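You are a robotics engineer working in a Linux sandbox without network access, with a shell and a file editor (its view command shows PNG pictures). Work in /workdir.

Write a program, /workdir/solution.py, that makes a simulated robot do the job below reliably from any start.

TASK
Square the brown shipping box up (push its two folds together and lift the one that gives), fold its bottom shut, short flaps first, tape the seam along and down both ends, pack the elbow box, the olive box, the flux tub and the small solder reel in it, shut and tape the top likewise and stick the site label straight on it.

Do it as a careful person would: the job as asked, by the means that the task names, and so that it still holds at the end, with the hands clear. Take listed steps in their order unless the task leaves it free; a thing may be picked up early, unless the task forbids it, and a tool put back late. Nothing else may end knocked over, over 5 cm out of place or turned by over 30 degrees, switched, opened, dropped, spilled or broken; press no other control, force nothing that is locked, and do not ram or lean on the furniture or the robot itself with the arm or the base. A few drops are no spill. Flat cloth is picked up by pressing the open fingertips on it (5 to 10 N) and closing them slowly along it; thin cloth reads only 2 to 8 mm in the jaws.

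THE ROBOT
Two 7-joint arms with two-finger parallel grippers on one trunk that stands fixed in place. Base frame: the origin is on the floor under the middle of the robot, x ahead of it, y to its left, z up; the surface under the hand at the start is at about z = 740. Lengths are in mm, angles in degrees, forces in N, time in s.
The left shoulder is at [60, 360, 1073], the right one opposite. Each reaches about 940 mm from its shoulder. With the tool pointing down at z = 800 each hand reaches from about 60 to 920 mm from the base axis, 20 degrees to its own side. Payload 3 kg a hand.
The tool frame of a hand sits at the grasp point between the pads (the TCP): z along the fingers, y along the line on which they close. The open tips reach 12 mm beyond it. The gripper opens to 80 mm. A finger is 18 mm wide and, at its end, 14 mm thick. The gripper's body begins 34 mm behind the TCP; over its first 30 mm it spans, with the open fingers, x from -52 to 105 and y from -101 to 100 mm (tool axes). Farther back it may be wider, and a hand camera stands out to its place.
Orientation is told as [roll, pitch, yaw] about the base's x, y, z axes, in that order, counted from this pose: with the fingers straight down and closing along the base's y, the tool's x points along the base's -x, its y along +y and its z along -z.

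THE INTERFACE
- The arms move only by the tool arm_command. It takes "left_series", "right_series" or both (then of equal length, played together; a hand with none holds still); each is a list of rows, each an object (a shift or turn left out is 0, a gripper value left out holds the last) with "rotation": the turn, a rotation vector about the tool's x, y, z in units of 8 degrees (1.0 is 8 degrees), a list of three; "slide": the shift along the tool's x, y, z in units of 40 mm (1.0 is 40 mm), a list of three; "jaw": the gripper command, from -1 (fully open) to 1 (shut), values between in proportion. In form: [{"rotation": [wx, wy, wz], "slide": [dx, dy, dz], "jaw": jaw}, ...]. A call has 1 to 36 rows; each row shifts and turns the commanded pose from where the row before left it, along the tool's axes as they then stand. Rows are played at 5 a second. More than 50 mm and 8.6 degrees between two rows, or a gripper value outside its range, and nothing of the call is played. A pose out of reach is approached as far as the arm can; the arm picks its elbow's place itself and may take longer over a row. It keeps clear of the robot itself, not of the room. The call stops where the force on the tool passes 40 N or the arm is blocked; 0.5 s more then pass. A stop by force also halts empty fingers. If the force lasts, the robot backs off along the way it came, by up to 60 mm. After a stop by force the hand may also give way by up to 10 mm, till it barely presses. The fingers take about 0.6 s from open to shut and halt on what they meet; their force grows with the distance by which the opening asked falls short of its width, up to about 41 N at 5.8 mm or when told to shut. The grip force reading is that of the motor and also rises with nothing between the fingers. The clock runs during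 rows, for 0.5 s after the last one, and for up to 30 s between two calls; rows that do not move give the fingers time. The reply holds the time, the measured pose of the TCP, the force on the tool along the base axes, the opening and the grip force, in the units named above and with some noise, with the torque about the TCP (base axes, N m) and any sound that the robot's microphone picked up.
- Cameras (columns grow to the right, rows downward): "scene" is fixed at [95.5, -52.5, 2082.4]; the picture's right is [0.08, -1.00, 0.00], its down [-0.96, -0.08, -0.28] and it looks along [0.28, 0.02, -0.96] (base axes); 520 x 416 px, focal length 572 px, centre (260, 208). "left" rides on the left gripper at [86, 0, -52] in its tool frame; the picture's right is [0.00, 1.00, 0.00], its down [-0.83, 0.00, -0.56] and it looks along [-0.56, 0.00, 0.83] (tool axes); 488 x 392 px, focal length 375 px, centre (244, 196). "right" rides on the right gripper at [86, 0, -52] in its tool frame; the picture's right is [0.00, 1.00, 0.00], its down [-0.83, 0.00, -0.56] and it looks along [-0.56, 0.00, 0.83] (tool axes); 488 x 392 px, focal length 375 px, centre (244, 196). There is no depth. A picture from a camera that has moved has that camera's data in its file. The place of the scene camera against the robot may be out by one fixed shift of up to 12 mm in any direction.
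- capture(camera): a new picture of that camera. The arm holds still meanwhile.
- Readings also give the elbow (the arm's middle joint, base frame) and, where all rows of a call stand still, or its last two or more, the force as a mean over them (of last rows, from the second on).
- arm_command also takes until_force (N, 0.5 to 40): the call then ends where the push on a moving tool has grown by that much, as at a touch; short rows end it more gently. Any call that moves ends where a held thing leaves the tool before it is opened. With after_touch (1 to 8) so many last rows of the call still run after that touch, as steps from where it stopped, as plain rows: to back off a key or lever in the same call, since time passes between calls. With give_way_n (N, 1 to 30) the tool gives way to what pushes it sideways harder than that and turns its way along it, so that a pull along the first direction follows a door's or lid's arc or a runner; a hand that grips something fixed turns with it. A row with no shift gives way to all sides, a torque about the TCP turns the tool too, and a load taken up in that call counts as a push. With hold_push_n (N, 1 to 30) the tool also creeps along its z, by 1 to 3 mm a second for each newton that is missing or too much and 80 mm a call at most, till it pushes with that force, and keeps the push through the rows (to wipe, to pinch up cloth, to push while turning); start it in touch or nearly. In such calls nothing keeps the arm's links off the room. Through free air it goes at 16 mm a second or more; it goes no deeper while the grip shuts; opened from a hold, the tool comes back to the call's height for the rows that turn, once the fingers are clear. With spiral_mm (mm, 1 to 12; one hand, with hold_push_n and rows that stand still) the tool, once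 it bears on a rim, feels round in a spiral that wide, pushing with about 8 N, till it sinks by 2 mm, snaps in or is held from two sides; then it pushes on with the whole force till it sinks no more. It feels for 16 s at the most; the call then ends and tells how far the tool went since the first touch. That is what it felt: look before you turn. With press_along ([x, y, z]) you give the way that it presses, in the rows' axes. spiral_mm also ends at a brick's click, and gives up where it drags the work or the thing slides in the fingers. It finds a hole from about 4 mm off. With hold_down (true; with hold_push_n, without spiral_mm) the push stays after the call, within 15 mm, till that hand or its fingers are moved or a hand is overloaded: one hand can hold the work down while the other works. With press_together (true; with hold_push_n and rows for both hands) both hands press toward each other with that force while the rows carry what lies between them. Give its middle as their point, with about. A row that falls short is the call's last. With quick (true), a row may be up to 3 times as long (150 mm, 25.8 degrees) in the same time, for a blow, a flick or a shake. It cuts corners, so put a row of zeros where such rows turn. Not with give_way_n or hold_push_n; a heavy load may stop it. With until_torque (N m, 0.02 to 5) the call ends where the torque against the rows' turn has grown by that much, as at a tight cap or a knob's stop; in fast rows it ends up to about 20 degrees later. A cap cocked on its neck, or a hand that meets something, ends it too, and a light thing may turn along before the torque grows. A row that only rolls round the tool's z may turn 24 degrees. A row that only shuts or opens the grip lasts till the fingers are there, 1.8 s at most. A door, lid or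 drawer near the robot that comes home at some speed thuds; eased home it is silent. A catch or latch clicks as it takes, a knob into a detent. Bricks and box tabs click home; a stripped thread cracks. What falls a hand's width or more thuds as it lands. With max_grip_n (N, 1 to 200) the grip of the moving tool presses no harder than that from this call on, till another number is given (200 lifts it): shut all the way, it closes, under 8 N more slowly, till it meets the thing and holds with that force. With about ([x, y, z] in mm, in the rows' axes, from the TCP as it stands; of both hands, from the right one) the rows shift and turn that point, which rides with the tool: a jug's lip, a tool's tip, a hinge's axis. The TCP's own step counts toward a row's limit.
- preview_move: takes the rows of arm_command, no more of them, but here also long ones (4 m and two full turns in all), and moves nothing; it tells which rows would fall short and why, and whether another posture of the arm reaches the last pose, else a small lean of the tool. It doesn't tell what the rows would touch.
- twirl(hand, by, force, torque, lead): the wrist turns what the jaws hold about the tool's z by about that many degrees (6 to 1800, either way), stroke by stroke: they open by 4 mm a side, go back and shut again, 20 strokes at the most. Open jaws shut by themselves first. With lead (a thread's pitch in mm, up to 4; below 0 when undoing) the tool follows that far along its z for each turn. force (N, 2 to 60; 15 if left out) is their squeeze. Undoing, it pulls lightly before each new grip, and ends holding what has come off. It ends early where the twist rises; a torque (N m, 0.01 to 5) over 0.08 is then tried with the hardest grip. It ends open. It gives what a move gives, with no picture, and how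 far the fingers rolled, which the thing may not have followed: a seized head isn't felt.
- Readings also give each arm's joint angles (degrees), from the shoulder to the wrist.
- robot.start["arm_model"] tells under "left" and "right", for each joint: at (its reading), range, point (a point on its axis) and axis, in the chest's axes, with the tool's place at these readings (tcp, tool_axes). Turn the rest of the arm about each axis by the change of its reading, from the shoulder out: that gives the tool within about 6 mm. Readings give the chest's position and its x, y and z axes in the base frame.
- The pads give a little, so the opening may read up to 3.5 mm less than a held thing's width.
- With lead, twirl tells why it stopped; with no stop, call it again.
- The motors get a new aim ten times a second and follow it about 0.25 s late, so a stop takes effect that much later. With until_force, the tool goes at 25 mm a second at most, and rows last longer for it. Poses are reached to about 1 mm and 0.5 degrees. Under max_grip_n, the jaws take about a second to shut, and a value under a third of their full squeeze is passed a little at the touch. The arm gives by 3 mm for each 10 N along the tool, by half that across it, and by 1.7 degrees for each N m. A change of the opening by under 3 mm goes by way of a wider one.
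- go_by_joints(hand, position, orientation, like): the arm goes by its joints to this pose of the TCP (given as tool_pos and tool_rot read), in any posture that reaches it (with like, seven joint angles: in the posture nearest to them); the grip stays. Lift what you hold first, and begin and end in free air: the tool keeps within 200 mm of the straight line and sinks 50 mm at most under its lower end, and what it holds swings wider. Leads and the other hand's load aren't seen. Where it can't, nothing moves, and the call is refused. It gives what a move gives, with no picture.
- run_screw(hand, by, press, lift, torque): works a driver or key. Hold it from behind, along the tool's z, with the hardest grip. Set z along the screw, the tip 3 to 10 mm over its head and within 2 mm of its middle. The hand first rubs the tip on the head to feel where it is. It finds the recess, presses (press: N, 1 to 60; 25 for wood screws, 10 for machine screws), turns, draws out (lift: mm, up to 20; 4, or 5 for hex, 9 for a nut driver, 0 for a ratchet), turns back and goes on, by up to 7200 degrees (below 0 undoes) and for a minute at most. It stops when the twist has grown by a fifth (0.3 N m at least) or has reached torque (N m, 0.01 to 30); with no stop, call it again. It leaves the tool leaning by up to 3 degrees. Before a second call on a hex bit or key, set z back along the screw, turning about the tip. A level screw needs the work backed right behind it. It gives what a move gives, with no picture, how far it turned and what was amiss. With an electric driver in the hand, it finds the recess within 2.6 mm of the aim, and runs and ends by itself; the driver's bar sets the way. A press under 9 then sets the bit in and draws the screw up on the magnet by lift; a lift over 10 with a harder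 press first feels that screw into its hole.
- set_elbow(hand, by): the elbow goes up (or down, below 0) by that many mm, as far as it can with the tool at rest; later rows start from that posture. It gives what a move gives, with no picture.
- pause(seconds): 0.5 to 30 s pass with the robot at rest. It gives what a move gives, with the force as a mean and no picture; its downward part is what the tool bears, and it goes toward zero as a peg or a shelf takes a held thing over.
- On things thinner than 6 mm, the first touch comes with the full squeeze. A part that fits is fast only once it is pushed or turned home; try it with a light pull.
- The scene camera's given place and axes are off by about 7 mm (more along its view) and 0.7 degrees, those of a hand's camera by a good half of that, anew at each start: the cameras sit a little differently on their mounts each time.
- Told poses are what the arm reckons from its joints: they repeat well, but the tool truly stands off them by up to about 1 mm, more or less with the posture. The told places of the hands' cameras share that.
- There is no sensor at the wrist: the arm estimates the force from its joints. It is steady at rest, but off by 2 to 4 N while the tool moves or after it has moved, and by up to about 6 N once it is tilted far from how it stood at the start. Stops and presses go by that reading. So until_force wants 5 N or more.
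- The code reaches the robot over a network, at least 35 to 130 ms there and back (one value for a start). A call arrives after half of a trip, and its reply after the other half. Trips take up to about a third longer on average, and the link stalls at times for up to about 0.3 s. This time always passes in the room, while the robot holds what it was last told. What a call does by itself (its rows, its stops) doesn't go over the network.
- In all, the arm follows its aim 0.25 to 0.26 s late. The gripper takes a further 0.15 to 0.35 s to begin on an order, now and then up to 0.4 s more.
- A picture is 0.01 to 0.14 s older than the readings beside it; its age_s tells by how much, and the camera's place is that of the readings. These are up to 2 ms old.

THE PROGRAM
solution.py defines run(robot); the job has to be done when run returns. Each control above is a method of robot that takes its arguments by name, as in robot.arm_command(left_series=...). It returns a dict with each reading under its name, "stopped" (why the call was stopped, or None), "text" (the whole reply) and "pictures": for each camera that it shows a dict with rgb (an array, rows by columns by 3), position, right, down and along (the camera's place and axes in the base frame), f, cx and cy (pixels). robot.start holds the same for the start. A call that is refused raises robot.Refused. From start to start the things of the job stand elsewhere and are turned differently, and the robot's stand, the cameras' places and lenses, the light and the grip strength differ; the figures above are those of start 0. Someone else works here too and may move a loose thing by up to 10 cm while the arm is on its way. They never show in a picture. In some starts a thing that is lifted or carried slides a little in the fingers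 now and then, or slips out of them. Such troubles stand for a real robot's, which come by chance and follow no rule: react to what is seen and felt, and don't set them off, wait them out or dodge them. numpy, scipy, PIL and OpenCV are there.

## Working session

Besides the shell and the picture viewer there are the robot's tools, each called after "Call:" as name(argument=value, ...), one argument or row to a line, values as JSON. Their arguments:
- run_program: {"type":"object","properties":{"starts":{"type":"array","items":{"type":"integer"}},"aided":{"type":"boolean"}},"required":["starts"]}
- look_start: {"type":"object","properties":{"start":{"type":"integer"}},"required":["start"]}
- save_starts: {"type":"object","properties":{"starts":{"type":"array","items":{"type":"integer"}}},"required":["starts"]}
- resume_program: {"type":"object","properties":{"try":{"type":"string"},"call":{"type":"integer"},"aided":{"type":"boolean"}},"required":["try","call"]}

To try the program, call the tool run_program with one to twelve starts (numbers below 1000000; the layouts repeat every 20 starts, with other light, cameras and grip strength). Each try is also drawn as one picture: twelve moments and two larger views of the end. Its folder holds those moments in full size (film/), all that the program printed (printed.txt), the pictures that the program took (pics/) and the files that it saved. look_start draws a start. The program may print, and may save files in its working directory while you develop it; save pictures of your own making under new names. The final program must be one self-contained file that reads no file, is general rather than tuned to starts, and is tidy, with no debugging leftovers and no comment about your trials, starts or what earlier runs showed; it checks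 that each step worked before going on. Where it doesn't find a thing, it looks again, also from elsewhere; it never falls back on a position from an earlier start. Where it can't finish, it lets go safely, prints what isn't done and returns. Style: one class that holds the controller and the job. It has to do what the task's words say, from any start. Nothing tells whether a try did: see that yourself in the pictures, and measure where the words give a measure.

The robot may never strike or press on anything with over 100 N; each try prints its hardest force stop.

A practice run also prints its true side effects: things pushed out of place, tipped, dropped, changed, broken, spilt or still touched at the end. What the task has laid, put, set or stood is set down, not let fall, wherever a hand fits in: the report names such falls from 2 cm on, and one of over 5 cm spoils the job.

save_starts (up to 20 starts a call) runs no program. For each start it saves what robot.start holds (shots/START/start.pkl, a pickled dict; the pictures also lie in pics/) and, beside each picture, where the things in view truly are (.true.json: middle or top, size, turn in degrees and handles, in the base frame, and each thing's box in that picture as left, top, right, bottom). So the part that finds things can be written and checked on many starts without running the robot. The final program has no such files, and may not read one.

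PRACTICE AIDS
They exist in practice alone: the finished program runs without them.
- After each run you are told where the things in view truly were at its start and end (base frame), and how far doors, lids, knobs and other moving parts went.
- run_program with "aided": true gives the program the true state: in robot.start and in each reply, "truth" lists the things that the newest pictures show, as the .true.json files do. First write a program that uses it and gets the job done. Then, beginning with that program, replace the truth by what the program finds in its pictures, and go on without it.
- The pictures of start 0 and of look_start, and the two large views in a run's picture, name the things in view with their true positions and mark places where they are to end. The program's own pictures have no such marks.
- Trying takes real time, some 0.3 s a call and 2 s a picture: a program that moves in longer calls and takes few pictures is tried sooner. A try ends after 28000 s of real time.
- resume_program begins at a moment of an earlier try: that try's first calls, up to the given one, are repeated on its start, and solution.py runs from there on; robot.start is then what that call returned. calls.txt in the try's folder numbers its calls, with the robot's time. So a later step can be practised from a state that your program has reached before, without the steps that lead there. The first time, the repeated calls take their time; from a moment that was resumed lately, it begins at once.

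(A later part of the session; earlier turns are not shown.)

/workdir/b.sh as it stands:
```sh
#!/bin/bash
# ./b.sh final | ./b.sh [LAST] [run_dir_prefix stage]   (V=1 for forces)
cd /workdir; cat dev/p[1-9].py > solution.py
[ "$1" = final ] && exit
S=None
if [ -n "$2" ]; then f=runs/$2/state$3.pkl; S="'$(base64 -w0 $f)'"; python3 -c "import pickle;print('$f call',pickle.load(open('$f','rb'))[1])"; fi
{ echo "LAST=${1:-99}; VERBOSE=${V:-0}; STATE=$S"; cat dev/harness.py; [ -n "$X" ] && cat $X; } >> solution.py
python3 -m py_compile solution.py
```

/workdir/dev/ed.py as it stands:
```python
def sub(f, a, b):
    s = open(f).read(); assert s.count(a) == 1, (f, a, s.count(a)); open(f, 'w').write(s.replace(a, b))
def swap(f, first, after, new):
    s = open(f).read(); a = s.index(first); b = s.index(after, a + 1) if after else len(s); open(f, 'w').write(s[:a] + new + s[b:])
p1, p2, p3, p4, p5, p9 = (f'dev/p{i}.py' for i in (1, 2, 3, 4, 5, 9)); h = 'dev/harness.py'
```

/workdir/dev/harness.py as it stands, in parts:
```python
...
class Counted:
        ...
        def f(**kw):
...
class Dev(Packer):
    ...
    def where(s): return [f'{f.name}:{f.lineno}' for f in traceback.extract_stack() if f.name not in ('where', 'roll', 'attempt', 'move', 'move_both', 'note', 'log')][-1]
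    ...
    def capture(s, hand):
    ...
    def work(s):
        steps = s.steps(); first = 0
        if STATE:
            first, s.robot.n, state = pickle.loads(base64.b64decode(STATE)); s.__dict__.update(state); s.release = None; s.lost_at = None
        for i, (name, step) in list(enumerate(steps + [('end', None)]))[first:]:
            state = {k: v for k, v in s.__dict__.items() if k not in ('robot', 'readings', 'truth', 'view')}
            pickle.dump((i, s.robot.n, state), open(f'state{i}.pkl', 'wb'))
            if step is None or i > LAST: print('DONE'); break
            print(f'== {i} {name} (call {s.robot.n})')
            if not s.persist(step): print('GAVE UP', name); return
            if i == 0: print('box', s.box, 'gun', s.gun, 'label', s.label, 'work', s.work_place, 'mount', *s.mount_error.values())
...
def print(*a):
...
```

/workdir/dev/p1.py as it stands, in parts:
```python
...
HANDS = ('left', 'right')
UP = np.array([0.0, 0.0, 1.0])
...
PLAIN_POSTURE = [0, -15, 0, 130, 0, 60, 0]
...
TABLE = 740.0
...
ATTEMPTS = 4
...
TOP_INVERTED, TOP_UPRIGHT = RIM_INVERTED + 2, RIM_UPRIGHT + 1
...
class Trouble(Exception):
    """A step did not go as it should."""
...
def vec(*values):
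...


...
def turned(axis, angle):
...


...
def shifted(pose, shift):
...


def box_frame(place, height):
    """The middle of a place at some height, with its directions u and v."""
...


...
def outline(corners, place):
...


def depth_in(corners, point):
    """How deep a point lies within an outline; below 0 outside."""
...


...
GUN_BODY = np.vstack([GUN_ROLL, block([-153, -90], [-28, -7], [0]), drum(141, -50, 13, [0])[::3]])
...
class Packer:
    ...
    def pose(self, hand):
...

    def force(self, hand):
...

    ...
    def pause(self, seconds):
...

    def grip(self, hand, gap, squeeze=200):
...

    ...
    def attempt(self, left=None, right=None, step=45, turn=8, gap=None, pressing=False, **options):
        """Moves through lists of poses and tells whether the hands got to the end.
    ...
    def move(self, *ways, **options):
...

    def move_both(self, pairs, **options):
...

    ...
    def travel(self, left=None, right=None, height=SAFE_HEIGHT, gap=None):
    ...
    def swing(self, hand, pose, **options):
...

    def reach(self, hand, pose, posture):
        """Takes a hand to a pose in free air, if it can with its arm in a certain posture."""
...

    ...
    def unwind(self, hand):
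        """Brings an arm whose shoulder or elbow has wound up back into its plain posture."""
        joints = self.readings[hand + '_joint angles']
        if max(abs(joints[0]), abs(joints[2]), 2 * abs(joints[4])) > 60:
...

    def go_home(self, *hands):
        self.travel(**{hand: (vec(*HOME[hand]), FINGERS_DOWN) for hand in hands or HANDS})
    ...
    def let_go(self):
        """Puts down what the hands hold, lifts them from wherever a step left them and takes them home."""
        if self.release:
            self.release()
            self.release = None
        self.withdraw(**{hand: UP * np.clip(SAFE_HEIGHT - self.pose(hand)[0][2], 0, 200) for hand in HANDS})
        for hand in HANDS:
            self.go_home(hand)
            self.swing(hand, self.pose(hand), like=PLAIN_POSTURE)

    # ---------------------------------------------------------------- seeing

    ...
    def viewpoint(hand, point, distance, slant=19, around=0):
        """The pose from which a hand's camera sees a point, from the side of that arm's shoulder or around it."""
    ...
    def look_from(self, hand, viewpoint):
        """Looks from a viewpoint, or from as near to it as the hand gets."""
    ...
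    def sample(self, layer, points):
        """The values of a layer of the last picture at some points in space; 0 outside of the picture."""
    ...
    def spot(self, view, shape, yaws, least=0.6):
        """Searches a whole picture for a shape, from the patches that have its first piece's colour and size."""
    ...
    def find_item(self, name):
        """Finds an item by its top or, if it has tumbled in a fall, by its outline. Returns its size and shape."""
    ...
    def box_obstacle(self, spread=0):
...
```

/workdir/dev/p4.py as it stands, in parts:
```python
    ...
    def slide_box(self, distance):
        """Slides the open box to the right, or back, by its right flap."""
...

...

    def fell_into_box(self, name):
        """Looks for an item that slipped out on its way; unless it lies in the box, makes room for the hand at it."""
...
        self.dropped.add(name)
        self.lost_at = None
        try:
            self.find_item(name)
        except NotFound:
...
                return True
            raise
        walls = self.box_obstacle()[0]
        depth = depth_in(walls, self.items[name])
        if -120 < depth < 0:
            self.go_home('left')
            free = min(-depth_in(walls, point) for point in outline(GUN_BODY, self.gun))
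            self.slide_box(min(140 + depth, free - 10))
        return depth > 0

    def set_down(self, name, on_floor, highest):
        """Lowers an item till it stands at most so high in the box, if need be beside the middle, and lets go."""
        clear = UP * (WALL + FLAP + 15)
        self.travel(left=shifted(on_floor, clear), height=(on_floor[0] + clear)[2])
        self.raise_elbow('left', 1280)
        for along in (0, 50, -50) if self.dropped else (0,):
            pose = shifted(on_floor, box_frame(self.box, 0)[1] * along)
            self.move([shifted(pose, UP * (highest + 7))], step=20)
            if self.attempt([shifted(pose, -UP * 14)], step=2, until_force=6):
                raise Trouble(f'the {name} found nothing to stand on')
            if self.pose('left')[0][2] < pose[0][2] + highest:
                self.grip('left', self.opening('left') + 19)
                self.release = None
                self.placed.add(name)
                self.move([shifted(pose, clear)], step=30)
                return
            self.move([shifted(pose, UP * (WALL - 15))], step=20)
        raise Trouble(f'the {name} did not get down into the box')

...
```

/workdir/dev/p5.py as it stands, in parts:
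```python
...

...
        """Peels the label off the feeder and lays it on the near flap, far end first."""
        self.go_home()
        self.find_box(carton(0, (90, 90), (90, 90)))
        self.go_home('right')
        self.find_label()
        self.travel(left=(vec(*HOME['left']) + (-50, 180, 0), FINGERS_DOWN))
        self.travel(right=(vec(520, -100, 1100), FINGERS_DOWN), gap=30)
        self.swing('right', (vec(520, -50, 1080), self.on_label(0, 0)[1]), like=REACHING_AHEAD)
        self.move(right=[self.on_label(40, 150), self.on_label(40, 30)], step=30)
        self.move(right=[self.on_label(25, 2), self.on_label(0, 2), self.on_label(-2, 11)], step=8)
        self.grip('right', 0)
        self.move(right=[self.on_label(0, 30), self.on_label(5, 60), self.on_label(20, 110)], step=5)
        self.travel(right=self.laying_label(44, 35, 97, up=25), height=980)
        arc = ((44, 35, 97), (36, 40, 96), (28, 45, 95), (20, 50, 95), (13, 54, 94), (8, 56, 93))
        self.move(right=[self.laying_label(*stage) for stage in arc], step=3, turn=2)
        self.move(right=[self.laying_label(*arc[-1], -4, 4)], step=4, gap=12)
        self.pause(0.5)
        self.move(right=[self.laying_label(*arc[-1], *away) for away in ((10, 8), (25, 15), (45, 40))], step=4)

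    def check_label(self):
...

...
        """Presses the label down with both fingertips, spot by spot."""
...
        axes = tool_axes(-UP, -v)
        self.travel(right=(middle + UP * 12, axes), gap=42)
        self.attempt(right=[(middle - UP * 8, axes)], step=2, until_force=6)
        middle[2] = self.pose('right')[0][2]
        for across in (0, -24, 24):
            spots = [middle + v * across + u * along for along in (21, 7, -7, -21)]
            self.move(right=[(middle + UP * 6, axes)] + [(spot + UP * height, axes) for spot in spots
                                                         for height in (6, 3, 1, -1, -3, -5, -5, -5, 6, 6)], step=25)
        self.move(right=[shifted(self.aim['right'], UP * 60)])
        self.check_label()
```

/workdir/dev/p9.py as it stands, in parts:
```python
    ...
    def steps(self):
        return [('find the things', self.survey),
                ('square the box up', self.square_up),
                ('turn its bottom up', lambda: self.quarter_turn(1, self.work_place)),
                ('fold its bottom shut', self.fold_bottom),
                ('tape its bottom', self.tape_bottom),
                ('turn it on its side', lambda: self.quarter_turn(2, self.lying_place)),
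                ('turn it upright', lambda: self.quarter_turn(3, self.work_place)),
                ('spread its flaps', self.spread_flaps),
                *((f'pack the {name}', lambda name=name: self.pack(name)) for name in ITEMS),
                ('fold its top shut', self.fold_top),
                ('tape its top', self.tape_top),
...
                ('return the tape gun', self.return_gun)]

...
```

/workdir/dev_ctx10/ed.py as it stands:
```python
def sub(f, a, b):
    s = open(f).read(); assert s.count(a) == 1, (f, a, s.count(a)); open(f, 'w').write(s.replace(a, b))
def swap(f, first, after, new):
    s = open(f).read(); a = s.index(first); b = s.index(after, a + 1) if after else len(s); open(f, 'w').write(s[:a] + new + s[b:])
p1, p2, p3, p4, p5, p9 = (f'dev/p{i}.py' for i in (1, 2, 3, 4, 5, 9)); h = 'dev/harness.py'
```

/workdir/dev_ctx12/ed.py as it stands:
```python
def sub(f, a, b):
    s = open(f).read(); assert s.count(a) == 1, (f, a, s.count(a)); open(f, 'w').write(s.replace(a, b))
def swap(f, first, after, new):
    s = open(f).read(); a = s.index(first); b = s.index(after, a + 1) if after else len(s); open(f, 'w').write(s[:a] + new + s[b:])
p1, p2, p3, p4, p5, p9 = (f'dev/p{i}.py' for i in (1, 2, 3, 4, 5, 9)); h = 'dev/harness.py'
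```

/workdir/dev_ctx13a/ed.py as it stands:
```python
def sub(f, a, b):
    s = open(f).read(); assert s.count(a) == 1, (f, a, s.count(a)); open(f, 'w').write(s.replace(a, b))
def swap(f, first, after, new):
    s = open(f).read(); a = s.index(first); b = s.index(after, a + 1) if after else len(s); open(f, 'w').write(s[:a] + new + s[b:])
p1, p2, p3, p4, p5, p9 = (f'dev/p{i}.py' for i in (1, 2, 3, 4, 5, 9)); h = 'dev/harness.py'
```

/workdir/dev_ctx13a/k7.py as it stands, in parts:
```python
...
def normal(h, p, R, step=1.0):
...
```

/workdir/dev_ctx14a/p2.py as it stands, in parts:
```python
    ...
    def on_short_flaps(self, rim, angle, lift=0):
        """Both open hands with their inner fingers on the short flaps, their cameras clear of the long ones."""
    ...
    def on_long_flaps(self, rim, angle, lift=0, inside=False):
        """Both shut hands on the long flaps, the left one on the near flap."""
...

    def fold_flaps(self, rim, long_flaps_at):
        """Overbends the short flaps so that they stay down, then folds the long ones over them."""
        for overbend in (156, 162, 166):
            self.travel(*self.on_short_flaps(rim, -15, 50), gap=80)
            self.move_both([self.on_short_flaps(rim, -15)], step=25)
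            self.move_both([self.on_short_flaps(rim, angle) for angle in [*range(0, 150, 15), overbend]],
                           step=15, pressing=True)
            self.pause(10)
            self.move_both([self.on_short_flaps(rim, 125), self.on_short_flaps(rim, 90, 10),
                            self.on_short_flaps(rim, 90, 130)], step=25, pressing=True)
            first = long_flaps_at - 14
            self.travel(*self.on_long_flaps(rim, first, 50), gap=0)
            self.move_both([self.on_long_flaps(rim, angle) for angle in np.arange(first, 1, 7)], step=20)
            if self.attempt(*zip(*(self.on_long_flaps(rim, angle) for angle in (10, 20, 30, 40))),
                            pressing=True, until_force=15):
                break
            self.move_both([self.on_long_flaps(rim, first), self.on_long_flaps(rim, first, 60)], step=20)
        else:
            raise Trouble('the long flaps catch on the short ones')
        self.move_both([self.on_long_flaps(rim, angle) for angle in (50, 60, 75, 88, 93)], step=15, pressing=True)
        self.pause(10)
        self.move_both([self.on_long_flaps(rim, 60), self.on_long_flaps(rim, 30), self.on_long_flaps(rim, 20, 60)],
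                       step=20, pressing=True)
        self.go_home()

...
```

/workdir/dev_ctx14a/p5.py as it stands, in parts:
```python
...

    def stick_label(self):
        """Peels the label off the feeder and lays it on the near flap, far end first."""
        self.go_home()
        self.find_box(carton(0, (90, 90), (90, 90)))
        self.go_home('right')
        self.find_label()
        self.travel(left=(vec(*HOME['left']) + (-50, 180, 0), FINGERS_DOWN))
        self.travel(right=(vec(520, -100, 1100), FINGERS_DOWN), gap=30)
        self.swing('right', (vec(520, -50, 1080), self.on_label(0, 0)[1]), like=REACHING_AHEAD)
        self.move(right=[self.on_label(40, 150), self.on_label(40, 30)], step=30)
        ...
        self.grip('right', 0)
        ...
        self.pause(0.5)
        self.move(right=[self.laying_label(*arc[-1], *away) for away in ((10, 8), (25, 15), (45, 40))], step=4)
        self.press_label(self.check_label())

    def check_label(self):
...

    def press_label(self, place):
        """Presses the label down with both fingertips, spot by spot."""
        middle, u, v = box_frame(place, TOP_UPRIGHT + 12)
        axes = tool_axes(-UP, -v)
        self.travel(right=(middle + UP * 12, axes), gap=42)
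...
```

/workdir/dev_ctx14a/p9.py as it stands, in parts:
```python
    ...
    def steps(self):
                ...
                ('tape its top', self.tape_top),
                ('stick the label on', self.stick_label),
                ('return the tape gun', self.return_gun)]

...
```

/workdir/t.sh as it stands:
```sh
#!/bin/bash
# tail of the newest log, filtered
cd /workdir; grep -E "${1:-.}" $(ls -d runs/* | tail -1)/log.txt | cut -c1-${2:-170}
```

```bash
cd /workdir; cat > /tmp/e.py <<'EOF'
exec(open('dev/ed.py').read())
swap(p4,'    def fell_into_box(','    def set_down(','''    def stray_in_box(self):
        """Whether something shows on the floor of the box, beside what has been placed there."""
        middle, u, v = box_frame(self.box, TABLE + 30)
        view = self.look_from('left', self.viewpoint('left', middle, 400, 0))
        spots = [middle + u * along + v * across for along in range(-110, 111, 10) for across in range(-70, 71, 10)
                 if abs(along) > 40 or not self.placed]
        return np.sum(self.sample(view['colours']['foreign'], np.array(spots)) > 0.5) > 6

    def fell_into_box(self, name):
        """Looks for an item that slipped out on its way; unless it lies in the box, makes room for the hand at it."""
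        self.items[name][:2] = (self.items[name][:2] + self.lost_at[:2]) / 2
        self.dropped.add(name)
        self.lost_at = None
        try:
            self.find_item(name)
        except NotFound:
            if self.stray_in_box():
                return True
            raise
        walls = self.box_obstacle()[0]
        depth = depth_in(walls, self.items[name])
        if -120 < depth < 0:
            self.go_home('left')
            free = min(-depth_in(walls, point) for point in outline(GUN_BODY, self.gun))
            self.slide_box(min(140 + depth, free - 10))
        return depth > 0

''')
swap(p5,'    def stick_label(','''        """Peels''','    def lay_label(self):\n')
sub(p5,'''        self.press_label(self.check_label())
''','')
sub(p5,'''    def press_label(self, place):
        """Presses the label down with both fingertips, spot by spot."""
        middle, u, v = box_frame(place, TOP_UPRIGHT + 12)
''','''    def press_label(self):
        """Presses the label down with both fingertips, spot by spot."""
        middle, u, v = box_frame(self.check_label(), TOP_UPRIGHT + 12)
''')
sub(p9,"('stick the label on', self.stick_label),","('lay the label on', self.lay_label),\n                ('press the label down', self.press_label),")
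sub(p1,'''            self.swing(hand, self.pose(hand), like=PLAIN_POSTURE)

    def go_home''','''            self.reach(hand, self.pose(hand), PLAIN_POSTURE)

    def go_home''')
EOF
python3 /tmp/e.py
cat > dev/x.py <<'EOF'
SEED=2
rng=np.random.default_rng(SEED); LEFT={'elbow box':0,'olive box':1,'flux tub':1,'small solder reel':0}
def set_down(s,name,on_floor,highest):
    if LEFT[name]:
        LEFT[name]-=1
        goal=shifted(on_floor,UP*202+vec(0,rng.uniform(60,95),0))
        s.travel(left=(goal[0],turned(vec(*rng.normal(size=2),0),rng.uniform(5,20))@goal[1]),height=goal[0][2]); s.grip('left',80); s.release=None; s.pause(2); s.lost_at=goal[0]
        print('--- drop',name,goal[0]); raise Trouble('bench drop')
    Packer.set_down(s,name,on_floor,highest)
Dev.set_down=set_down
def stray(s):
    r=Packer.stray_in_box(s); print('found stray',r); return r
Dev.stray_in_box=stray
EOF
X=dev/x.py ./b.sh 12 109_start166 8
```

```text
runs/109_start166/state8.pkl call 191
```

Call:
resume_program(
  try="runs/109_start166",
  call=191,
  aided=true,
)

```text
start 166: the program ran to its end; ended at 1227 s after 289 calls; force stops 0; side effects: order olives was dropped, not set down; order flux was dropped, not set down; flux tub was let fall 20 cm into its place; picture: runs/119_start166/film.png
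truly, at the start (base frame, mm): brown shipping box middle [499.0, -146.0, 742.0], turned -87.0 degrees; elbow box middle [452.0, 174.0, 764.0], turned -82.0 degrees; brown shipping box inside top [455.0, -149.0, 828.0], turned -87.0 degrees; olive box middle [375.0, 67.0, 760.0], turned -82.0 degrees; flux tub middle [465.0, 75.0, 764.0], turned -82.0 degrees; small solder reel middle [362.0, 168.0, 759.0], turned -82.0 degrees; site label middle [598.0, 82.0, 815.0], turned -104.0 degrees; brown shipping box back wall middle [509.0, -316.0, 752.0], turned to 178.0 degrees (shut 90.0, open 0.0); brown shipping box back bottom flap middle [415.0, -321.0, 752.0], turned to 0.0 degrees (shut 90.0, open 0.0); brown shipping box back top flap middle [603.0, -310.0, 752.0], turned to 0.0 degrees (shut 90.0, open 0.0); label feeder middle [623.0, 76.0, 777.0], turned -104.0 degrees; order tray middle [413.0, 124.0, 746.0], turned -82.0 degrees; brown shipping box left wall middle [497.0, -111.0, 749.0], turned to 2.0 degrees (shut 90.0, open 0.0); brown shipping box front bottom flap middle [405.0, -151.0, 742.0], turned to 0.0 degrees (shut 90.0, open 0.0); brown shipping box front top flap middle [593.0, -140.0, 742.0], turned to 0.0 degrees (shut 90.0, open 0.0); red tape gun middle [495.0, -529.0, 769.0], turned 11.0 degrees
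truly, at the end (base frame, mm): brown shipping box middle [575.0, -151.0, 792.0], turned -109.0 degrees; elbow box middle [535.0, -132.0, 763.0], turned -19.0 degrees; brown shipping box inside top [493.0, -123.0, 748.0], turned -109.0 degrees; small solder reel middle [466.0, -112.0, 758.0], turned 154.0 degrees; site label middle [598.0, 82.0, 815.0], turned -104.0 degrees; red tape gun middle [498.0, -579.0, 769.0], turned 4.0 degrees; brown shipping box right top flap middle [467.0, -199.0, 828.0], turned to 105.5 degrees (shut 90.0, open 0.0); brown shipping box right wall middle [454.0, -239.0, 792.0], turned to 90.0 degrees (shut 90.0, open 0.0); order tray middle [413.0, 124.0, 746.0], turned -82.0 degrees
truly, parts that move: brown shipping box back wall turns from 90 (shut) to 0 (open) degrees: 178 at the start, 88.9 to 178 on the way, 90 at the end; brown shipping box back bottom flap turns from 90 (shut) to 0 (open) degrees: 0 at the start, 0 to 90 on the way, 90 at the end; brown shipping box back top flap turns from 90 (shut) to 0 (open) degrees: 0 at the start, -22.7 to 16.3 on the way, 2.7 at the end; brown shipping box left wall turns from 90 (shut) to 0 (open) degrees: 2 at the start, 2 to 91.1 on the way, 90 at the end; brown shipping box front bottom flap turns from 90 (shut) to 0 (open) degrees: 0 at the start, 0 to 90.2 on the way, 90 at the end; brown shipping box front top flap turns from 90 (shut) to 0 (open) degrees: 0 at the start, -22.7 to 18.4 on the way, 2.7 at the end; brown shipping box left top flap turns from 90 (shut) to 0 (open) degrees: -0.1 at the start, -0.1 to 133.4 on the way, 81 at the end; brown shipping box right top flap turns from 90 (shut) to 0 (open) degrees: 0.3 at the start, 0.3 to 172 on the way, 105.5 at the end
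TROUBLE [223] bench drop pack:1478 carry_into_box:1470 set_down:1681
TROUBLE [299] bench drop pack:1478 carry_into_box:1470 set_down:1681
TROUBLE [370] the long flaps catch on the short ones fold_top:1485 fold_flaps:901
TROUBLE [405] the long flaps catch on the short ones fold_top:1485 fold_flaps:901
TROUBLE [440] the long flaps catch on the short ones fold_top:1485 fold_flaps:901
TROUBLE [475] the long flaps catch on the short ones fold_top:1485 fold_flaps:901
GAVE UP fold its top shut
```

```bash
cd /workdir; ./t.sh '==|drop|found [^b]|TROUBLE|LIMIT|STOP|MOVED|GAVE' 130 | grep -v "bench drop" | sed 's/ btf.*//'
```

```text
== 8 pack the elbow box (call 191)
[197] found elbow box [452.  175.5 277.4] 0 true [452.0, 174.0, 764.0] -82.0 
[206 set_down:1449] STOP stopped in row 16 (left hand): touch [ 514.2 -156.7  776. ] [ 450.9 -500.2 1150.7]
== 9 pack the olive box (call 208)
[214] found olive box [375.4  67.  277.4] 0 true [375.0, 67.0, 760.0] -82.0 
--- drop olive box [462.8 -87.4 968.5]
found stray True
== 10 pack the flux tub (call 284)
[290] found flux tub [465.5  75.9  -1.9] 0 true [465.0, 75.0, 764.0] -82.0 
--- drop flux tub [521.3 -75.7 976.5]
[322] found flux tub [521.8 -66.9   3.2] 0 true [521.0, -67.0, 767.0] -82.0 
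== 11 pack the small solder reel (call 322)
[328] found small solder reel [362.6 168.4  45.8] 0 true [362.0, 168.0, 759.0] -82.0 
[338 set_down:1449] STOP stopped in row 4 (left hand): touch [ 461.6 -157.6  765. ] [ 449.7 -499.7 1150.2]
== 12 fold its top shut (call 340)
[351 fold_flaps:896] STOP stopped in row 3 (left hand): touch [ 410.5 -116.   929. ] [ 570.3 -199.7  927.4]
[360 fold_flaps:896] STOP stopped in row 3 (left hand): touch [ 411.5 -115.9  927. ] [ 568.6 -199.6  927. ]
[369 fold_flaps:896] STOP stopped in row 3 (left hand): touch [ 412.5 -115.9  926.2] [ 567.6 -201.7  926.4]
TROUBLE [370] the long flaps catch on the short ones fold_top:1485 fold_flaps:901
[386 fold_flaps:896] STOP stopped in row 3 (left hand): touch [ 415.  -101.6  926.8] [ 566.3 -197.9  927.4]
[395 fold_flaps:896] STOP stopped in row 3 (left hand): touch [ 415.2 -101.5  926.7] [ 565.  -198.2  926.7]
[404 fold_flaps:896] STOP stopped in row 3 (left hand): touch [ 415.9 -101.7  926.9] [ 564.5 -197.5  926.6]
TROUBLE [405] the long flaps catch on the short ones fold_top:1485 fold_flaps:901
[421 fold_flaps:896] STOP stopped in row 3 (left hand): touch [418.5 -85.5 925.7] [ 561.3 -193.6  927.4]
[430 fold_flaps:896] STOP stopped in row 3 (left hand): touch [419.2 -86.6 926.9] [ 560.4 -193.4  927.3]
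[439 fold_flaps:896] STOP stopped in row 3 (left hand): touch [419.7 -86.6 925.7] [ 559.6 -192.3  927.6]
TROUBLE [440] the long flaps catch on the short ones fold_top:1485 fold_flaps:901
[456 fold_flaps:896] STOP stopped in row 3 (left hand): touch [424.3 -70.4 926.7] [ 556.9 -189.3  928. ]
[465 fold_flaps:896] STOP stopped in row 3 (left hand): touch [424.8 -70.3 926. ] [ 556.7 -189.7  927.2]
[474 fold_flaps:896] STOP stopped in row 3 (left hand): touch [425.4 -70.6 925.9] [ 555.3 -188.5  927.1]
TROUBLE [475] the long flaps catch on the short ones fold_top:1485 fold_flaps:901
GAVE UP fold its top shut
```

```bash
cd /workdir; cat > /tmp/e.py <<'EOF'
exec(open('dev/ed.py').read())
swap(p2,'    def fold_flaps(','''            if self.attempt(*zip(''','''    def start_long_flaps(self, rim, first, last, hands):
        """Takes some hands from the short flaps to the long ones, and bends those in up to an angle."""
        def ways(pairs):
            return {hand: [pair[HANDS.index(hand)] for pair in pairs] for hand in hands}

        self.move(**ways([self.on_short_flaps(rim, 90, 10), self.on_short_flaps(rim, 90, 130)]), step=25, pressing=True)
        self.travel(**{hand: way[0] for hand, way in ways([self.on_long_flaps(rim, first, 50)]).items()}, gap=0)
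        self.move(**ways([self.on_long_flaps(rim, angle) for angle in np.arange(first, last + 1, 7)]), step=20)

    def fold_flaps(self, rim, long_flaps_at):
        """Overbends the short flaps so that they stay down, then folds the long ones over them.

        If they catch, the left hand goes on holding its short flap till the far long flap has taken it over.
        """
        first = long_flaps_at - 14
        for caught, overbend in enumerate((156, 162, 166)):
            self.travel(*self.on_short_flaps(rim, -15, 50), gap=80)
            self.move_both([self.on_short_flaps(rim, -15)], step=25)
            self.move_both([self.on_short_flaps(rim, angle) for angle in [*range(0, 150, 15), overbend]],
                           step=15, pressing=True)
            self.pause(10)
            self.move_both([self.on_short_flaps(rim, 125), self.on_short_flaps(rim, 100)], step=25, pressing=True)
            if caught:
                self.start_long_flaps(rim, first, 35, ['right'])
            self.start_long_flaps(rim, first, 0, ['left'] if caught else HANDS)
            near, far = zip(*(self.on_long_flaps(rim, angle) for angle in (10, 20, 30, 40)))
''')
sub(p2,'''            if self.attempt(*zip(*(self.on_long_flaps(rim, angle) for angle in (10, 20, 30, 40))),
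                            pressing=True, until_force=15):
''','''            if self.attempt(near, far[-1:] if caught else far, pressing=True, until_force=15):
''')
EOF
python3 /tmp/e.py; ./b.sh 13 119_start166 12; grep -n "^34[01] " runs/119_start166/calls.txt;  wc -l runs/119_start166/calls.txt; grep -c . runs/119_start166/calls.txt; head -3 runs/119_start166/calls.txt; sed -n 338,356p runs/119_start166/calls.txt | tr '\n' ';'
```

```text
runs/119_start166/state12.pkl call 340
340:340 756.3 s arm_command
341:341 759.7 s arm_command
479 runs/119_start166/calls.txt
479
1 2.6 s arm_command
2 2.6 s capture
3 3.6 s capture
338 747.9 s arm_command;339 749.9 s arm_command;340 756.3 s arm_command;341 759.7 s arm_command;342 759.8 s capture;343 763.3 s arm_command;344 764.3 s arm_command;345 768.1 s arm_command;346 778.6 s pause;347 780.8 s arm_command;348 785.4 s arm_command;349 787.6 s arm_command;350 789.6 s arm_command;351 791.8 s arm_command;352 796.6 s arm_command;353 797.6 s arm_command;354 801.6 s arm_command;355 812.1 s pause;356 814.3 s arm_command;
```

Call:
resume_program(
  try="runs/119_start166",
  call=340,
  aided=true,
)

```text
start 166: the program crashed; ended at 1185 s after 141 calls; force stops 3, the hardest at 61 N; side effects: order olives was dropped, not set down; order flux was dropped, not set down; picture: runs/120_start166/film.png
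truly, at the start (base frame, mm): brown shipping box middle [499.0, -146.0, 742.0], turned -87.0 degrees; elbow box middle [452.0, 174.0, 764.0], turned -82.0 degrees; brown shipping box inside top [455.0, -149.0, 828.0], turned -87.0 degrees; olive box middle [375.0, 67.0, 760.0], turned -82.0 degrees; flux tub middle [465.0, 75.0, 764.0], turned -82.0 degrees; small solder reel middle [362.0, 168.0, 759.0], turned -82.0 degrees; site label middle [598.0, 82.0, 815.0], turned -104.0 degrees; brown shipping box back wall middle [509.0, -316.0, 752.0], turned to 178.0 degrees (shut 90.0, open 0.0); brown shipping box back bottom flap middle [415.0, -321.0, 752.0], turned to 0.0 degrees (shut 90.0, open 0.0); brown shipping box back top flap middle [603.0, -310.0, 752.0], turned to 0.0 degrees (shut 90.0, open 0.0); label feeder middle [623.0, 76.0, 777.0], turned -104.0 degrees; order tray middle [413.0, 124.0, 746.0], turned -82.0 degrees; brown shipping box left wall middle [497.0, -111.0, 749.0], turned to 2.0 degrees (shut 90.0, open 0.0); brown shipping box front bottom flap middle [405.0, -151.0, 742.0], turned to 0.0 degrees (shut 90.0, open 0.0); brown shipping box front top flap middle [593.0, -140.0, 742.0], turned to 0.0 degrees (shut 90.0, open 0.0); red tape gun middle [495.0, -529.0, 769.0], turned 11.0 degrees
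truly, at the end (base frame, mm): elbow box middle [507.0, -132.0, 763.0], turned -37.0 degrees; brown shipping box inside top [470.0, -110.0, 748.0], turned -127.0 degrees; site label middle [598.0, 82.0, 815.0], turned -104.0 degrees; red tape gun middle [498.0, -579.0, 769.0], turned 4.0 degrees; order tray middle [413.0, 135.0, 746.0], turned -80.0 degrees
truly, parts that move: brown shipping box back wall turns from 90 (shut) to 0 (open) degrees: 178 at the start, 89 to 178 on the way, 90.5 at the end; brown shipping box back bottom flap turns from 90 (shut) to 0 (open) degrees: 0 at the start, 0 to 90 on the way, 90 at the end; brown shipping box back top flap turns from 90 (shut) to 0 (open) degrees: 0 at the start, -22.8 to 88.2 on the way, 51.8 at the end; brown shipping box left wall turns from 90 (shut) to 0 (open) degrees: 2 at the start, 2 to 91.1 on the way, 89.5 at the end; brown shipping box front bottom flap turns from 90 (shut) to 0 (open) degrees: 0 at the start, 0 to 90.2 on the way, 90 at the end; brown shipping box front top flap turns from 90 (shut) to 0 (open) degrees: 0 at the start, -22.7 to 88.3 on the way, 51.7 at the end; brown shipping box left top flap turns from 90 (shut) to 0 (open) degrees: -0.1 at the start, -0.1 to 133.4 on the way, 87.8 at the end; brown shipping box right top flap turns from 90 (shut) to 0 (open) degrees: 0.3 at the start, 0.3 to 166.5 on the way, 101.9 at the end
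TROUBLE [372] stopped in row 13 (right hand): the force on the tool passed its limit at 50 N (the readings are from after th fold_top:1497 fold_flaps:901
TROUBLE [407] stopped in row 13 (right hand): the force on the tool passed its limit at 54 N (the readings are from after th fold_top:1497 fold_flaps:901
TROUBLE [441] stopped in row 13 (right hand): the force on the tool passed its limit at 61 N (the readings are from after th fold_top:1497 fold_flaps:901
Traceback (most recent call last):
  File "solution.py", line 1685, in run
    Dev(Counted(robot)).work()
    ~~~~~~~~~~~~~~~~~~~~~~~~^^
  File "solution.py", line 1677, in work
    if not s.persist(step): print('GAVE UP', name); return
           ~~~~~~~~~^^^^^^
  File "solution.py", line 1587, in persist
    if self.succeeds(step):
       ~~~~~~~~~~~~~^^^^^^
  File "solution.py", line 1656, in succeeds
    try: action()
         ~~~~~~^^
  File "solution.py", line 1340, in tape_top
    self.tape(TOP_UPRIGHT, carton(0, (90, 90), (88, 52)), carton(0, (90, 90), (90, 90)))
    ~~~~~~~~~^^^^^^^^^^^^^^^^^^^^^^^^^^^^^^^^^^^^^^^^^^^^^^^^^^^^^^^^^^^^^^^^^^^^^^^^^^^
  File "solution.py", line 1327, in tape
    self.take_gun()
    ~~~~~~~~~~~~~^^
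  File "solution.py", line 1073, in take_gun
    self.ready_gun()
    ~~~~~~~~~~~~~~^^
  File "solution.py", line 1053, in ready_gun
    self.recover_gun()
    ~~~~~~~~~~~~~~~~^^
  File "solution.py", line 1025, in recover_gun
    way_back, turn = (self.gun_berth - self.gun)[:2], wrap(self.gun_berth[2] - self.gun[2])
                      ~~~~~~~~~~~~~~~^~~~~~~~~~
TypeError: unsupported operand type(s) for -: 'NoneType' and 'float'
```

```bash
cd /workdir; ./t.sh '==|found b|TROUBLE|LIMIT|STOP|MOVED|GAVE|seam' 150
```

```text
== 12 fold its top shut (call 340)
[343] found box [ 489.9 -158.1    0.2] 0 true [490.0, -163.0, 748.0] -89.0 btf=-22 bw=89 ftf=-23 lw=91 rw=91
[352 fold_flaps:909] STOP stopped in row 3 (left hand): touch [ 410.2 -117.2  928.5] [ 570.4 -200.7  926.7]
[368 fold_flaps:909] STOP stopped in row 3 (left hand): touch [ 405.8 -117.   927. ] [ 551.5 -201.2  918. ]
[372 fold_flaps:901] STOP stopped in row 13 (right hand): the force on the tool passed its limit at 50 N (the readings are from after th [499.5 -27.5 
TROUBLE [372] stopped in row 13 (right hand): the force on the tool passed its limit at 50 N (the readings are from after th fold_top:1497 fold_flaps:
[381] found box [ 480.2 -147.9  -11. ] 1 true [482.0, -151.0, 748.0] -101.0 btf=3 bw=90 ltf=81 lw=90 rtf=100 rw=90
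[390 fold_flaps:909] STOP stopped in row 3 (left hand): touch [411.4 -91.8 927.4] [ 550.8 -205.   926.7]
[403 fold_flaps:909] STOP stopped in row 4 (left hand): touch [415.  -94.7 924.6] [ 531.6 -201.6  917.1]
[407 fold_flaps:901] STOP stopped in row 13 (right hand): the force on the tool passed its limit at 54 N (the readings are from after th [515.4 -19.8 
TROUBLE [407] stopped in row 13 (right hand): the force on the tool passed its limit at 54 N (the readings are from after th fold_top:1497 fold_flaps:
[415] found box [ 475.7 -134.5  -20.5] 1 true [475.0, -136.0, 748.0] -111.0 btf=4 ltf=81 lw=90 rtf=102 rw=90
[424 fold_flaps:909] STOP stopped in row 3 (left hand): touch [417.6 -68.6 927.4] [ 535.6 -202.1  927.1]
[437 fold_flaps:909] STOP stopped in row 4 (left hand): touch [426.4 -73.3 922. ] [ 518.  -195.8  916.9]
[441 fold_flaps:901] STOP stopped in row 13 (right hand): the force on the tool passed its limit at 61 N (the readings are from after th [531.1 -14.4 
TROUBLE [441] stopped in row 13 (right hand): the force on the tool passed its limit at 61 N (the readings are from after th fold_top:1497 fold_flaps:
[449] found box [ 474.8 -122.   -29.2] 1 true [472.0, -122.0, 748.0] -121.0 btf=8 ltf=81 rtf=102 rw=89
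[451 fold_flaps:900] LIMIT right [  0.  -22.5  12.5 166.9   8.7  35.3  21.9]
[458 fold_flaps:909] STOP stopped in row 3 (right hand): touch [428.4 -48.6 926.4] [ 523.9 -196.6  928. ]
[477] found box [ 468.6 -108.3  -36.5] 0 true [470.0, -110.0, 748.0] -127.0 bbf=90 btf=52 bw=90 ftf=52 ltf=88 lw=90 rbf=90 rtf=102 rw=90
== 13 tape its top (call 477)
[479] found box [ 468.3 -108.5  -36.8] 0 true [470.0, -110.0, 748.0] -127.0 bbf=90 btf=52 bw=90 ftf=52 ltf=88 lw=90 rbf=90 rtf=102 rw=90
```

```bash
cd /workdir; sed -i "s/s.release = None; s.lost_at = None/s.release = None; s.lost_at = None; s.gun_berth = s.gun if s.gun_berth is None else s.gun_berth/" dev/harness.py
cat > /tmp/e.py <<'EOF'
exec(open('dev/ed.py').read())
swap(p2,'    def start_long_flaps(','''        self.move_both([self.on_long_flaps(rim, angle) for angle in (50''','''    def go_to_long_flaps(self, rim, angle, *hands):
        """Takes hands off the short flaps and sets them at the long ones."""
        def ways(*pairs):
            return {hand: [pair[HANDS.index(hand)] for pair in pairs] for hand in hands}

        self.move(**ways(self.on_short_flaps(rim, 90, 10), self.on_short_flaps(rim, 90, 130)), step=25, pressing=True)
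        self.travel(**{hand: way[0] for hand, way in ways(self.on_long_flaps(rim, angle, 50)).items()}, gap=0)
        self.move(**ways(*(self.on_long_flaps(rim, on) for on in np.arange(angle, 1, 7))), step=20)

    def fold_flaps(self, rim, long_flaps_at):
        """Overbends the short flaps so that they stay down, then folds the long ones over them.

        If they catch, the left hand goes on holding its short flap till the far long flap has taken it over.
        """
        first = long_flaps_at - 14
        near, far = zip(*(self.on_long_flaps(rim, angle) for angle in range(10, 81, 10)))
        for caught, overbend in enumerate((156, 162, 166)):
            self.travel(*self.on_short_flaps(rim, -15, 50), gap=80)
            self.move_both([self.on_short_flaps(rim, -15)], step=25)
            self.move_both([self.on_short_flaps(rim, angle) for angle in [*range(0, 150, 15), overbend]],
                           step=15, pressing=True)
            self.pause(10)
            self.move_both([self.on_short_flaps(rim, 125), self.on_short_flaps(rim, 100)], step=25, pressing=True)
            if caught:
                self.go_to_long_flaps(rim, first, 'right')
                self.move(right=far[:4], step=10)
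                self.go_to_long_flaps(rim, first, 'left')
                self.move(right=far[4:], step=10, pressing=True)
            else:
                self.go_to_long_flaps(rim, first, *HANDS)
            if self.attempt(near[:4], None if caught else far[:4], pressing=True, until_force=15):
                break
            self.move_both([self.on_long_flaps(rim, first), self.on_long_flaps(rim, first, 60)], step=20)
        else:
            raise Trouble('the long flaps catch on the short ones')
''')
EOF
python3 /tmp/e.py
cat > dev/x.py <<'EOF'
def att(s,*a,**k):
    r=Packer.attempt(s,*a,**k); w=s.where()
    if 'fold_flaps' in str([f.name for f in traceback.extract_stack()]) and not any(f.name=='travel' for f in traceback.extract_stack()):
        T={t['name'].replace('brown shipping box ',''):t for t in s.robot.r.capture(camera='scene')['truth']}
        print('F',s.robot.n,r,' '.join(k[0]+'=%.0f'%v['now'] for k,v in sorted(T.items()) if 'top' in k and 'now' in v),T.get('inside',{}).get('top'),T.get('inside',{}).get('yaw'),s.force('left'),s.force('right'))
    return r
Dev.attempt=att; ATTEMPTS=1
EOF
X=dev/x.py ./b.sh 12 119_start166 12
```

```text
runs/119_start166/state12.pkl call 340
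```

Call:
resume_program(
  try="runs/119_start166",
  call=340,
  aided=true,
)

```text
start 166: the program ran to its end; ended at 912 s after 84 calls; force stops 0; side effects: order olives was dropped, not set down; order flux was dropped, not set down; olive box was let fall 19 cm into its place; flux tub was let fall 20 cm into its place; picture: runs/121_start166/film.png
truly, at the start (base frame, mm): brown shipping box middle [499.0, -146.0, 742.0], turned -87.0 degrees; elbow box middle [452.0, 174.0, 764.0], turned -82.0 degrees; brown shipping box inside top [455.0, -149.0, 828.0], turned -87.0 degrees; olive box middle [375.0, 67.0, 760.0], turned -82.0 degrees; flux tub middle [465.0, 75.0, 764.0], turned -82.0 degrees; small solder reel middle [362.0, 168.0, 759.0], turned -82.0 degrees; site label middle [598.0, 82.0, 815.0], turned -104.0 degrees; brown shipping box back wall middle [509.0, -316.0, 752.0], turned to 178.0 degrees (shut 90.0, open 0.0); brown shipping box back bottom flap middle [415.0, -321.0, 752.0], turned to 0.0 degrees (shut 90.0, open 0.0); brown shipping box back top flap middle [603.0, -310.0, 752.0], turned to 0.0 degrees (shut 90.0, open 0.0); label feeder middle [623.0, 76.0, 777.0], turned -104.0 degrees; order tray middle [413.0, 124.0, 746.0], turned -82.0 degrees; brown shipping box left wall middle [497.0, -111.0, 749.0], turned to 2.0 degrees (shut 90.0, open 0.0); brown shipping box front bottom flap middle [405.0, -151.0, 742.0], turned to 0.0 degrees (shut 90.0, open 0.0); brown shipping box front top flap middle [593.0, -140.0, 742.0], turned to 0.0 degrees (shut 90.0, open 0.0); red tape gun middle [495.0, -529.0, 769.0], turned 11.0 degrees
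truly, at the end (base frame, mm): brown shipping box middle [593.0, -165.0, 792.0], turned -96.0 degrees; elbow box middle [549.0, -155.0, 763.0], turned -6.0 degrees; brown shipping box inside top [507.0, -156.0, 748.0], turned -96.0 degrees; olive box middle [484.0, -75.0, 763.0], turned 175.0 degrees; flux tub middle [551.0, -65.0, 767.0], turned -86.0 degrees; small solder reel middle [480.0, -152.0, 758.0], turned 166.0 degrees; site label middle [598.0, 82.0, 815.0], turned -104.0 degrees; red tape gun middle [498.0, -579.0, 769.0], turned 4.0 degrees; brown shipping box right top flap middle [499.0, -235.0, 830.0], turned to 102.8 degrees (shut 90.0, open 0.0); brown shipping box right wall middle [495.0, -277.0, 792.0], turned to 90.3 degrees (shut 90.0, open 0.0); brown shipping box back top flap middle [422.0, -147.0, 886.0], turned to 2.7 degrees (shut 90.0, open 0.0); order tray middle [413.0, 124.0, 746.0], turned -82.0 degrees
truly, parts that move: brown shipping box back wall turns from 90 (shut) to 0 (open) degrees: 178 at the start, 89 to 178 on the way, 89.7 at the end; brown shipping box back bottom flap turns from 90 (shut) to 0 (open) degrees: 0 at the start, 0 to 90 on the way, 90 at the end; brown shipping box back top flap turns from 90 (shut) to 0 (open) degrees: 0 at the start, -21.7 to 21.9 on the way, 2.7 at the end; brown shipping box left wall turns from 90 (shut) to 0 (open) degrees: 2 at the start, 2 to 91 on the way, 90.3 at the end; brown shipping box front bottom flap turns from 90 (shut) to 0 (open) degrees: 0 at the start, 0 to 90.2 on the way, 90 at the end; brown shipping box front top flap turns from 90 (shut) to 0 (open) degrees: 0 at the start, -22.7 to 82.4 on the way, 48 at the end; brown shipping box right top flap turns from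 90 (shut) to 0 (open) degrees: 0.3 at the start, 0.3 to 167.8 on the way, 102.8 at the end; brown shipping box right wall turns from 90 (shut) to 0 (open) degrees: 91 at the start, 90.3 to 91 on the way, 90.3 at the end
TROUBLE [389] the long flaps catch on the short ones fold_top:1501 fold_flaps:917
GAVE UP fold its top shut
```

```bash
cd /workdir; ./t.sh '==|found b|TROUBLE|LIMIT|STOP|GAVE|^F' 150
```

```text
== 12 fold its top shut (call 340)
[343] found box [ 489.7 -158.1    0.1] 0 true [490.0, -163.0, 748.0] -89.0 btf=-22 bw=89 ftf=-23 lw=91 rw=91
F 345 True f=-23 l=-0 r=0 [490.0, -163.0, 748.0] -89.0 [-1.1  0.9 -0.6] [ 0.  -0.3  1.8]
F 346 True l=133 r=145 [490.0, -162.0, 748.0] -90.0 [ -0.2 -13.4  11.5] [0.6 6.2 3.4]
F 348 True f=-23 l=95 r=95 [489.0, -162.0, 748.0] -90.0 [-0.1 -0.1  2.3] [-0.7  0.9  0.8]
F 349 True b=-22 f=-23 l=81 r=89 [489.0, -162.0, 748.0] -90.0 [-1.6  0.  -1.4] [ 0.1  0.7 -0.8]
F 351 True b=1 f=-0 l=81 r=89 [489.0, -162.0, 748.0] -90.0 [-3.5 -0.2 -3. ] [ 3.1  1.1 -1.8]
[352 att:1691] STOP stopped in row 3 (left hand): touch [ 411.1 -116.5  928.3] [ 569.5 -200.2  927.3]
F 352 False b=14 f=18 l=81 r=88 [494.0, -161.0, 748.0] -92.0 [-5.1  3.2  1.5] [ 4.5 -1.6  0.9]
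F 353 True b=3 f=3 l=81 r=88 [494.0, -161.0, 748.0] -92.0 [ 0.5  0.  -0.3] [ 1.1  0.4 -1. ]
F 355 True b=3 f=3 l=81 r=88 [494.0, -161.0, 748.0] -92.0 [-0.9 -1.4 -0.3] [-0.8  0.6  0.8]
F 356 True l=133 r=162 [494.0, -156.0, 748.0] -92.0 [ 0.6 -8.8 17.4] [-0.2  5.1  1.9]
F 358 True b=3 f=3 l=96 r=100 [494.0, -156.0, 748.0] -92.0 [0.1 0.3 1.2] [-0.8 -0.6 -1. ]
F 359 True b=3 f=3 l=96 r=99 [494.0, -156.0, 748.0] -92.0 [ 0.8 -0.7  1. ] [-1.2  0.3 -1.4]
F 361 True b=3 f=3 l=95 r=99 [494.0, -156.0, 748.0] -92.0 [-0.7 -0.9  0.6] [0.  0.6 0.4]
F 362 True b=2 f=26 l=98 r=99 [487.0, -154.0, 748.0] -96.0 [-7.8  1.2 -1.6] [ 8.4  0.8 18.7]
F 363 True b=2 f=32 l=85 r=99 [490.0, -153.0, 748.0] -98.0 [-1.2  0.1 -0.7] [2.8 0.2 7.5]
F 368 True b=2 f=31 l=85 r=99 [487.0, -153.0, 748.0] -99.0 [ 0.6  0.4 -1. ] [ 1.1 -1.   5.8]
F 369 True b=2 f=72 l=89 r=99 [487.0, -153.0, 748.0] -99.0 [-1.7 -0.2  0.6] [-4.2  1.4  8.8]
[370 att:1691] STOP stopped in row 4 (left hand): touch [ 420.3 -118.6  924.1] [ 528.8 -198.   877.1]
F 370 False b=22 f=71 l=88 r=99 [490.0, -153.0, 748.0] -100.0 [-2.2  1.8  4.6] [ 2.  -0.7  3.4]
F 371 True b=3 f=38 l=86 r=99 [490.0, -153.0, 748.0] -100.0 [-1.7 -0.1 -1.1] [-0.9  0.6  0.1]
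F 373 True b=3 f=38 l=86 r=99 [490.0, -153.0, 748.0] -100.0 [-0.8 -1.1  0.6] [-0.1 -0.7  1.1]
F 374 True f=82 l=133 r=168 [503.0, -155.0, 748.0] -94.0 [ -0.6 -15.5  12.2] [-1.9  8.   7.6]
F 376 True b=3 f=63 l=94 r=103 [503.0, -154.0, 748.0] -94.0 [-0.9  0.5  1.8] [-1.4  0.7  1.3]
F 377 True b=3 f=53 l=93 r=103 [503.0, -154.0, 748.0] -94.0 [1.6 0.7 0.2] [-0.6 -0.4  0. ]
F 379 True b=3 f=53 l=94 r=103 [503.0, -154.0, 748.0] -94.0 [-2.9  0.2  0.3] [-0.7  1.  -0.2]
F 380 True b=3 f=53 l=93 r=103 [503.0, -154.0, 748.0] -94.0 [-2.3  0.6  0.1] [-0.4 -0.1  0.7]
F 381 True b=3 f=48 l=87 r=103 [503.0, -154.0, 748.0] -94.0 [ 0.6 -0.3 -1.7] [-0.5  1.1  0.4]
F 386 True b=3 f=48 l=87 r=103 [503.0, -154.0, 748.0] -94.0 [-0.9  1.8 -0.5] [-0.9 -0.4  0.2]
F 387 True b=3 f=79 l=89 r=103 [503.0, -154.0, 748.0] -94.0 [ 0.1 -0.6  0.7] [-2.   0.3  4.3]
[388 att:1691] STOP stopped in row 4 (left hand): touch [ 416.9 -117.6  925.1] [ 528.9 -200.1  874. ]
F 388 False b=8 f=78 l=89 r=103 [507.0, -156.0, 748.0] -96.0 [-1.3  1.3  0.1] [1.6 1.5 2.4]
F 389 True b=3 f=48 l=87 r=103 [507.0, -156.0, 748.0] -96.0 [ 0.2  0.9 -1.5] [-0.3  0.7 -0.5]
TROUBLE [389] the long flaps catch on the short ones fold_top:1501 fold_flaps:917
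GAVE UP fold its top shut
```

```bash
cd /workdir; cat > /tmp/e.py <<'EOF'
exec(open('dev/ed.py').read())
sub(p2,'''                self.go_to_long_flaps(rim, first, 'right')
                self.move(right=far[:4], step=10)
                self.go_to_long_flaps(rim, first, 'left')
                self.move(right=far[4:], step=10, pressing=True)
''','''                self.move([shifted(self.on_short_flaps(rim, 95)[0], -35 * box_frame(self.box, 0)[2])], step=10)
                self.go_to_long_flaps(rim, first, 'right')
                self.move(right=far, step=10)
                self.go_to_long_flaps(rim, first, 'left')
''')
sub(p2,"if self.attempt(near[:4], None if caught else far[:4], pressing","if self.attempt(near, far[-1:] if caught else far, pressing")
sub(p2,"for angle in range(10, 81, 10)))","for angle in (10, 20, 30, 40)))")
sub(p2,"self.move(**ways(self.on_short_flaps(rim, 90, 10), self.on_short_flaps(rim, 90, 130)), step=25, pressing=True)","self.move(**{hand: [shifted(self.aim[hand], UP * 135)] for hand in hands}, step=25, pressing=True)")
sub(p2,"self.move_both([self.on_short_flaps(rim, 125), self.on_short_flaps(rim, 100)], step=25, pressing=True)","self.move_both([self.on_short_flaps(rim, 125), self.on_short_flaps(rim, 95)], step=25, pressing=True)")
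sub(p2,"self.move([shifted(self.on_short_flaps(rim, 95)[0], -35 * box_frame(self.box, 0)[2])], step=10)","self.move([shifted(self.aim['left'], -35 * box_frame(self.box, 0)[2])], step=10, pressing=True)")
EOF
python3 /tmp/e.py; X=dev/x.py ./b.sh 12 119_start166 12
```

```text
runs/119_start166/state12.pkl call 340
```

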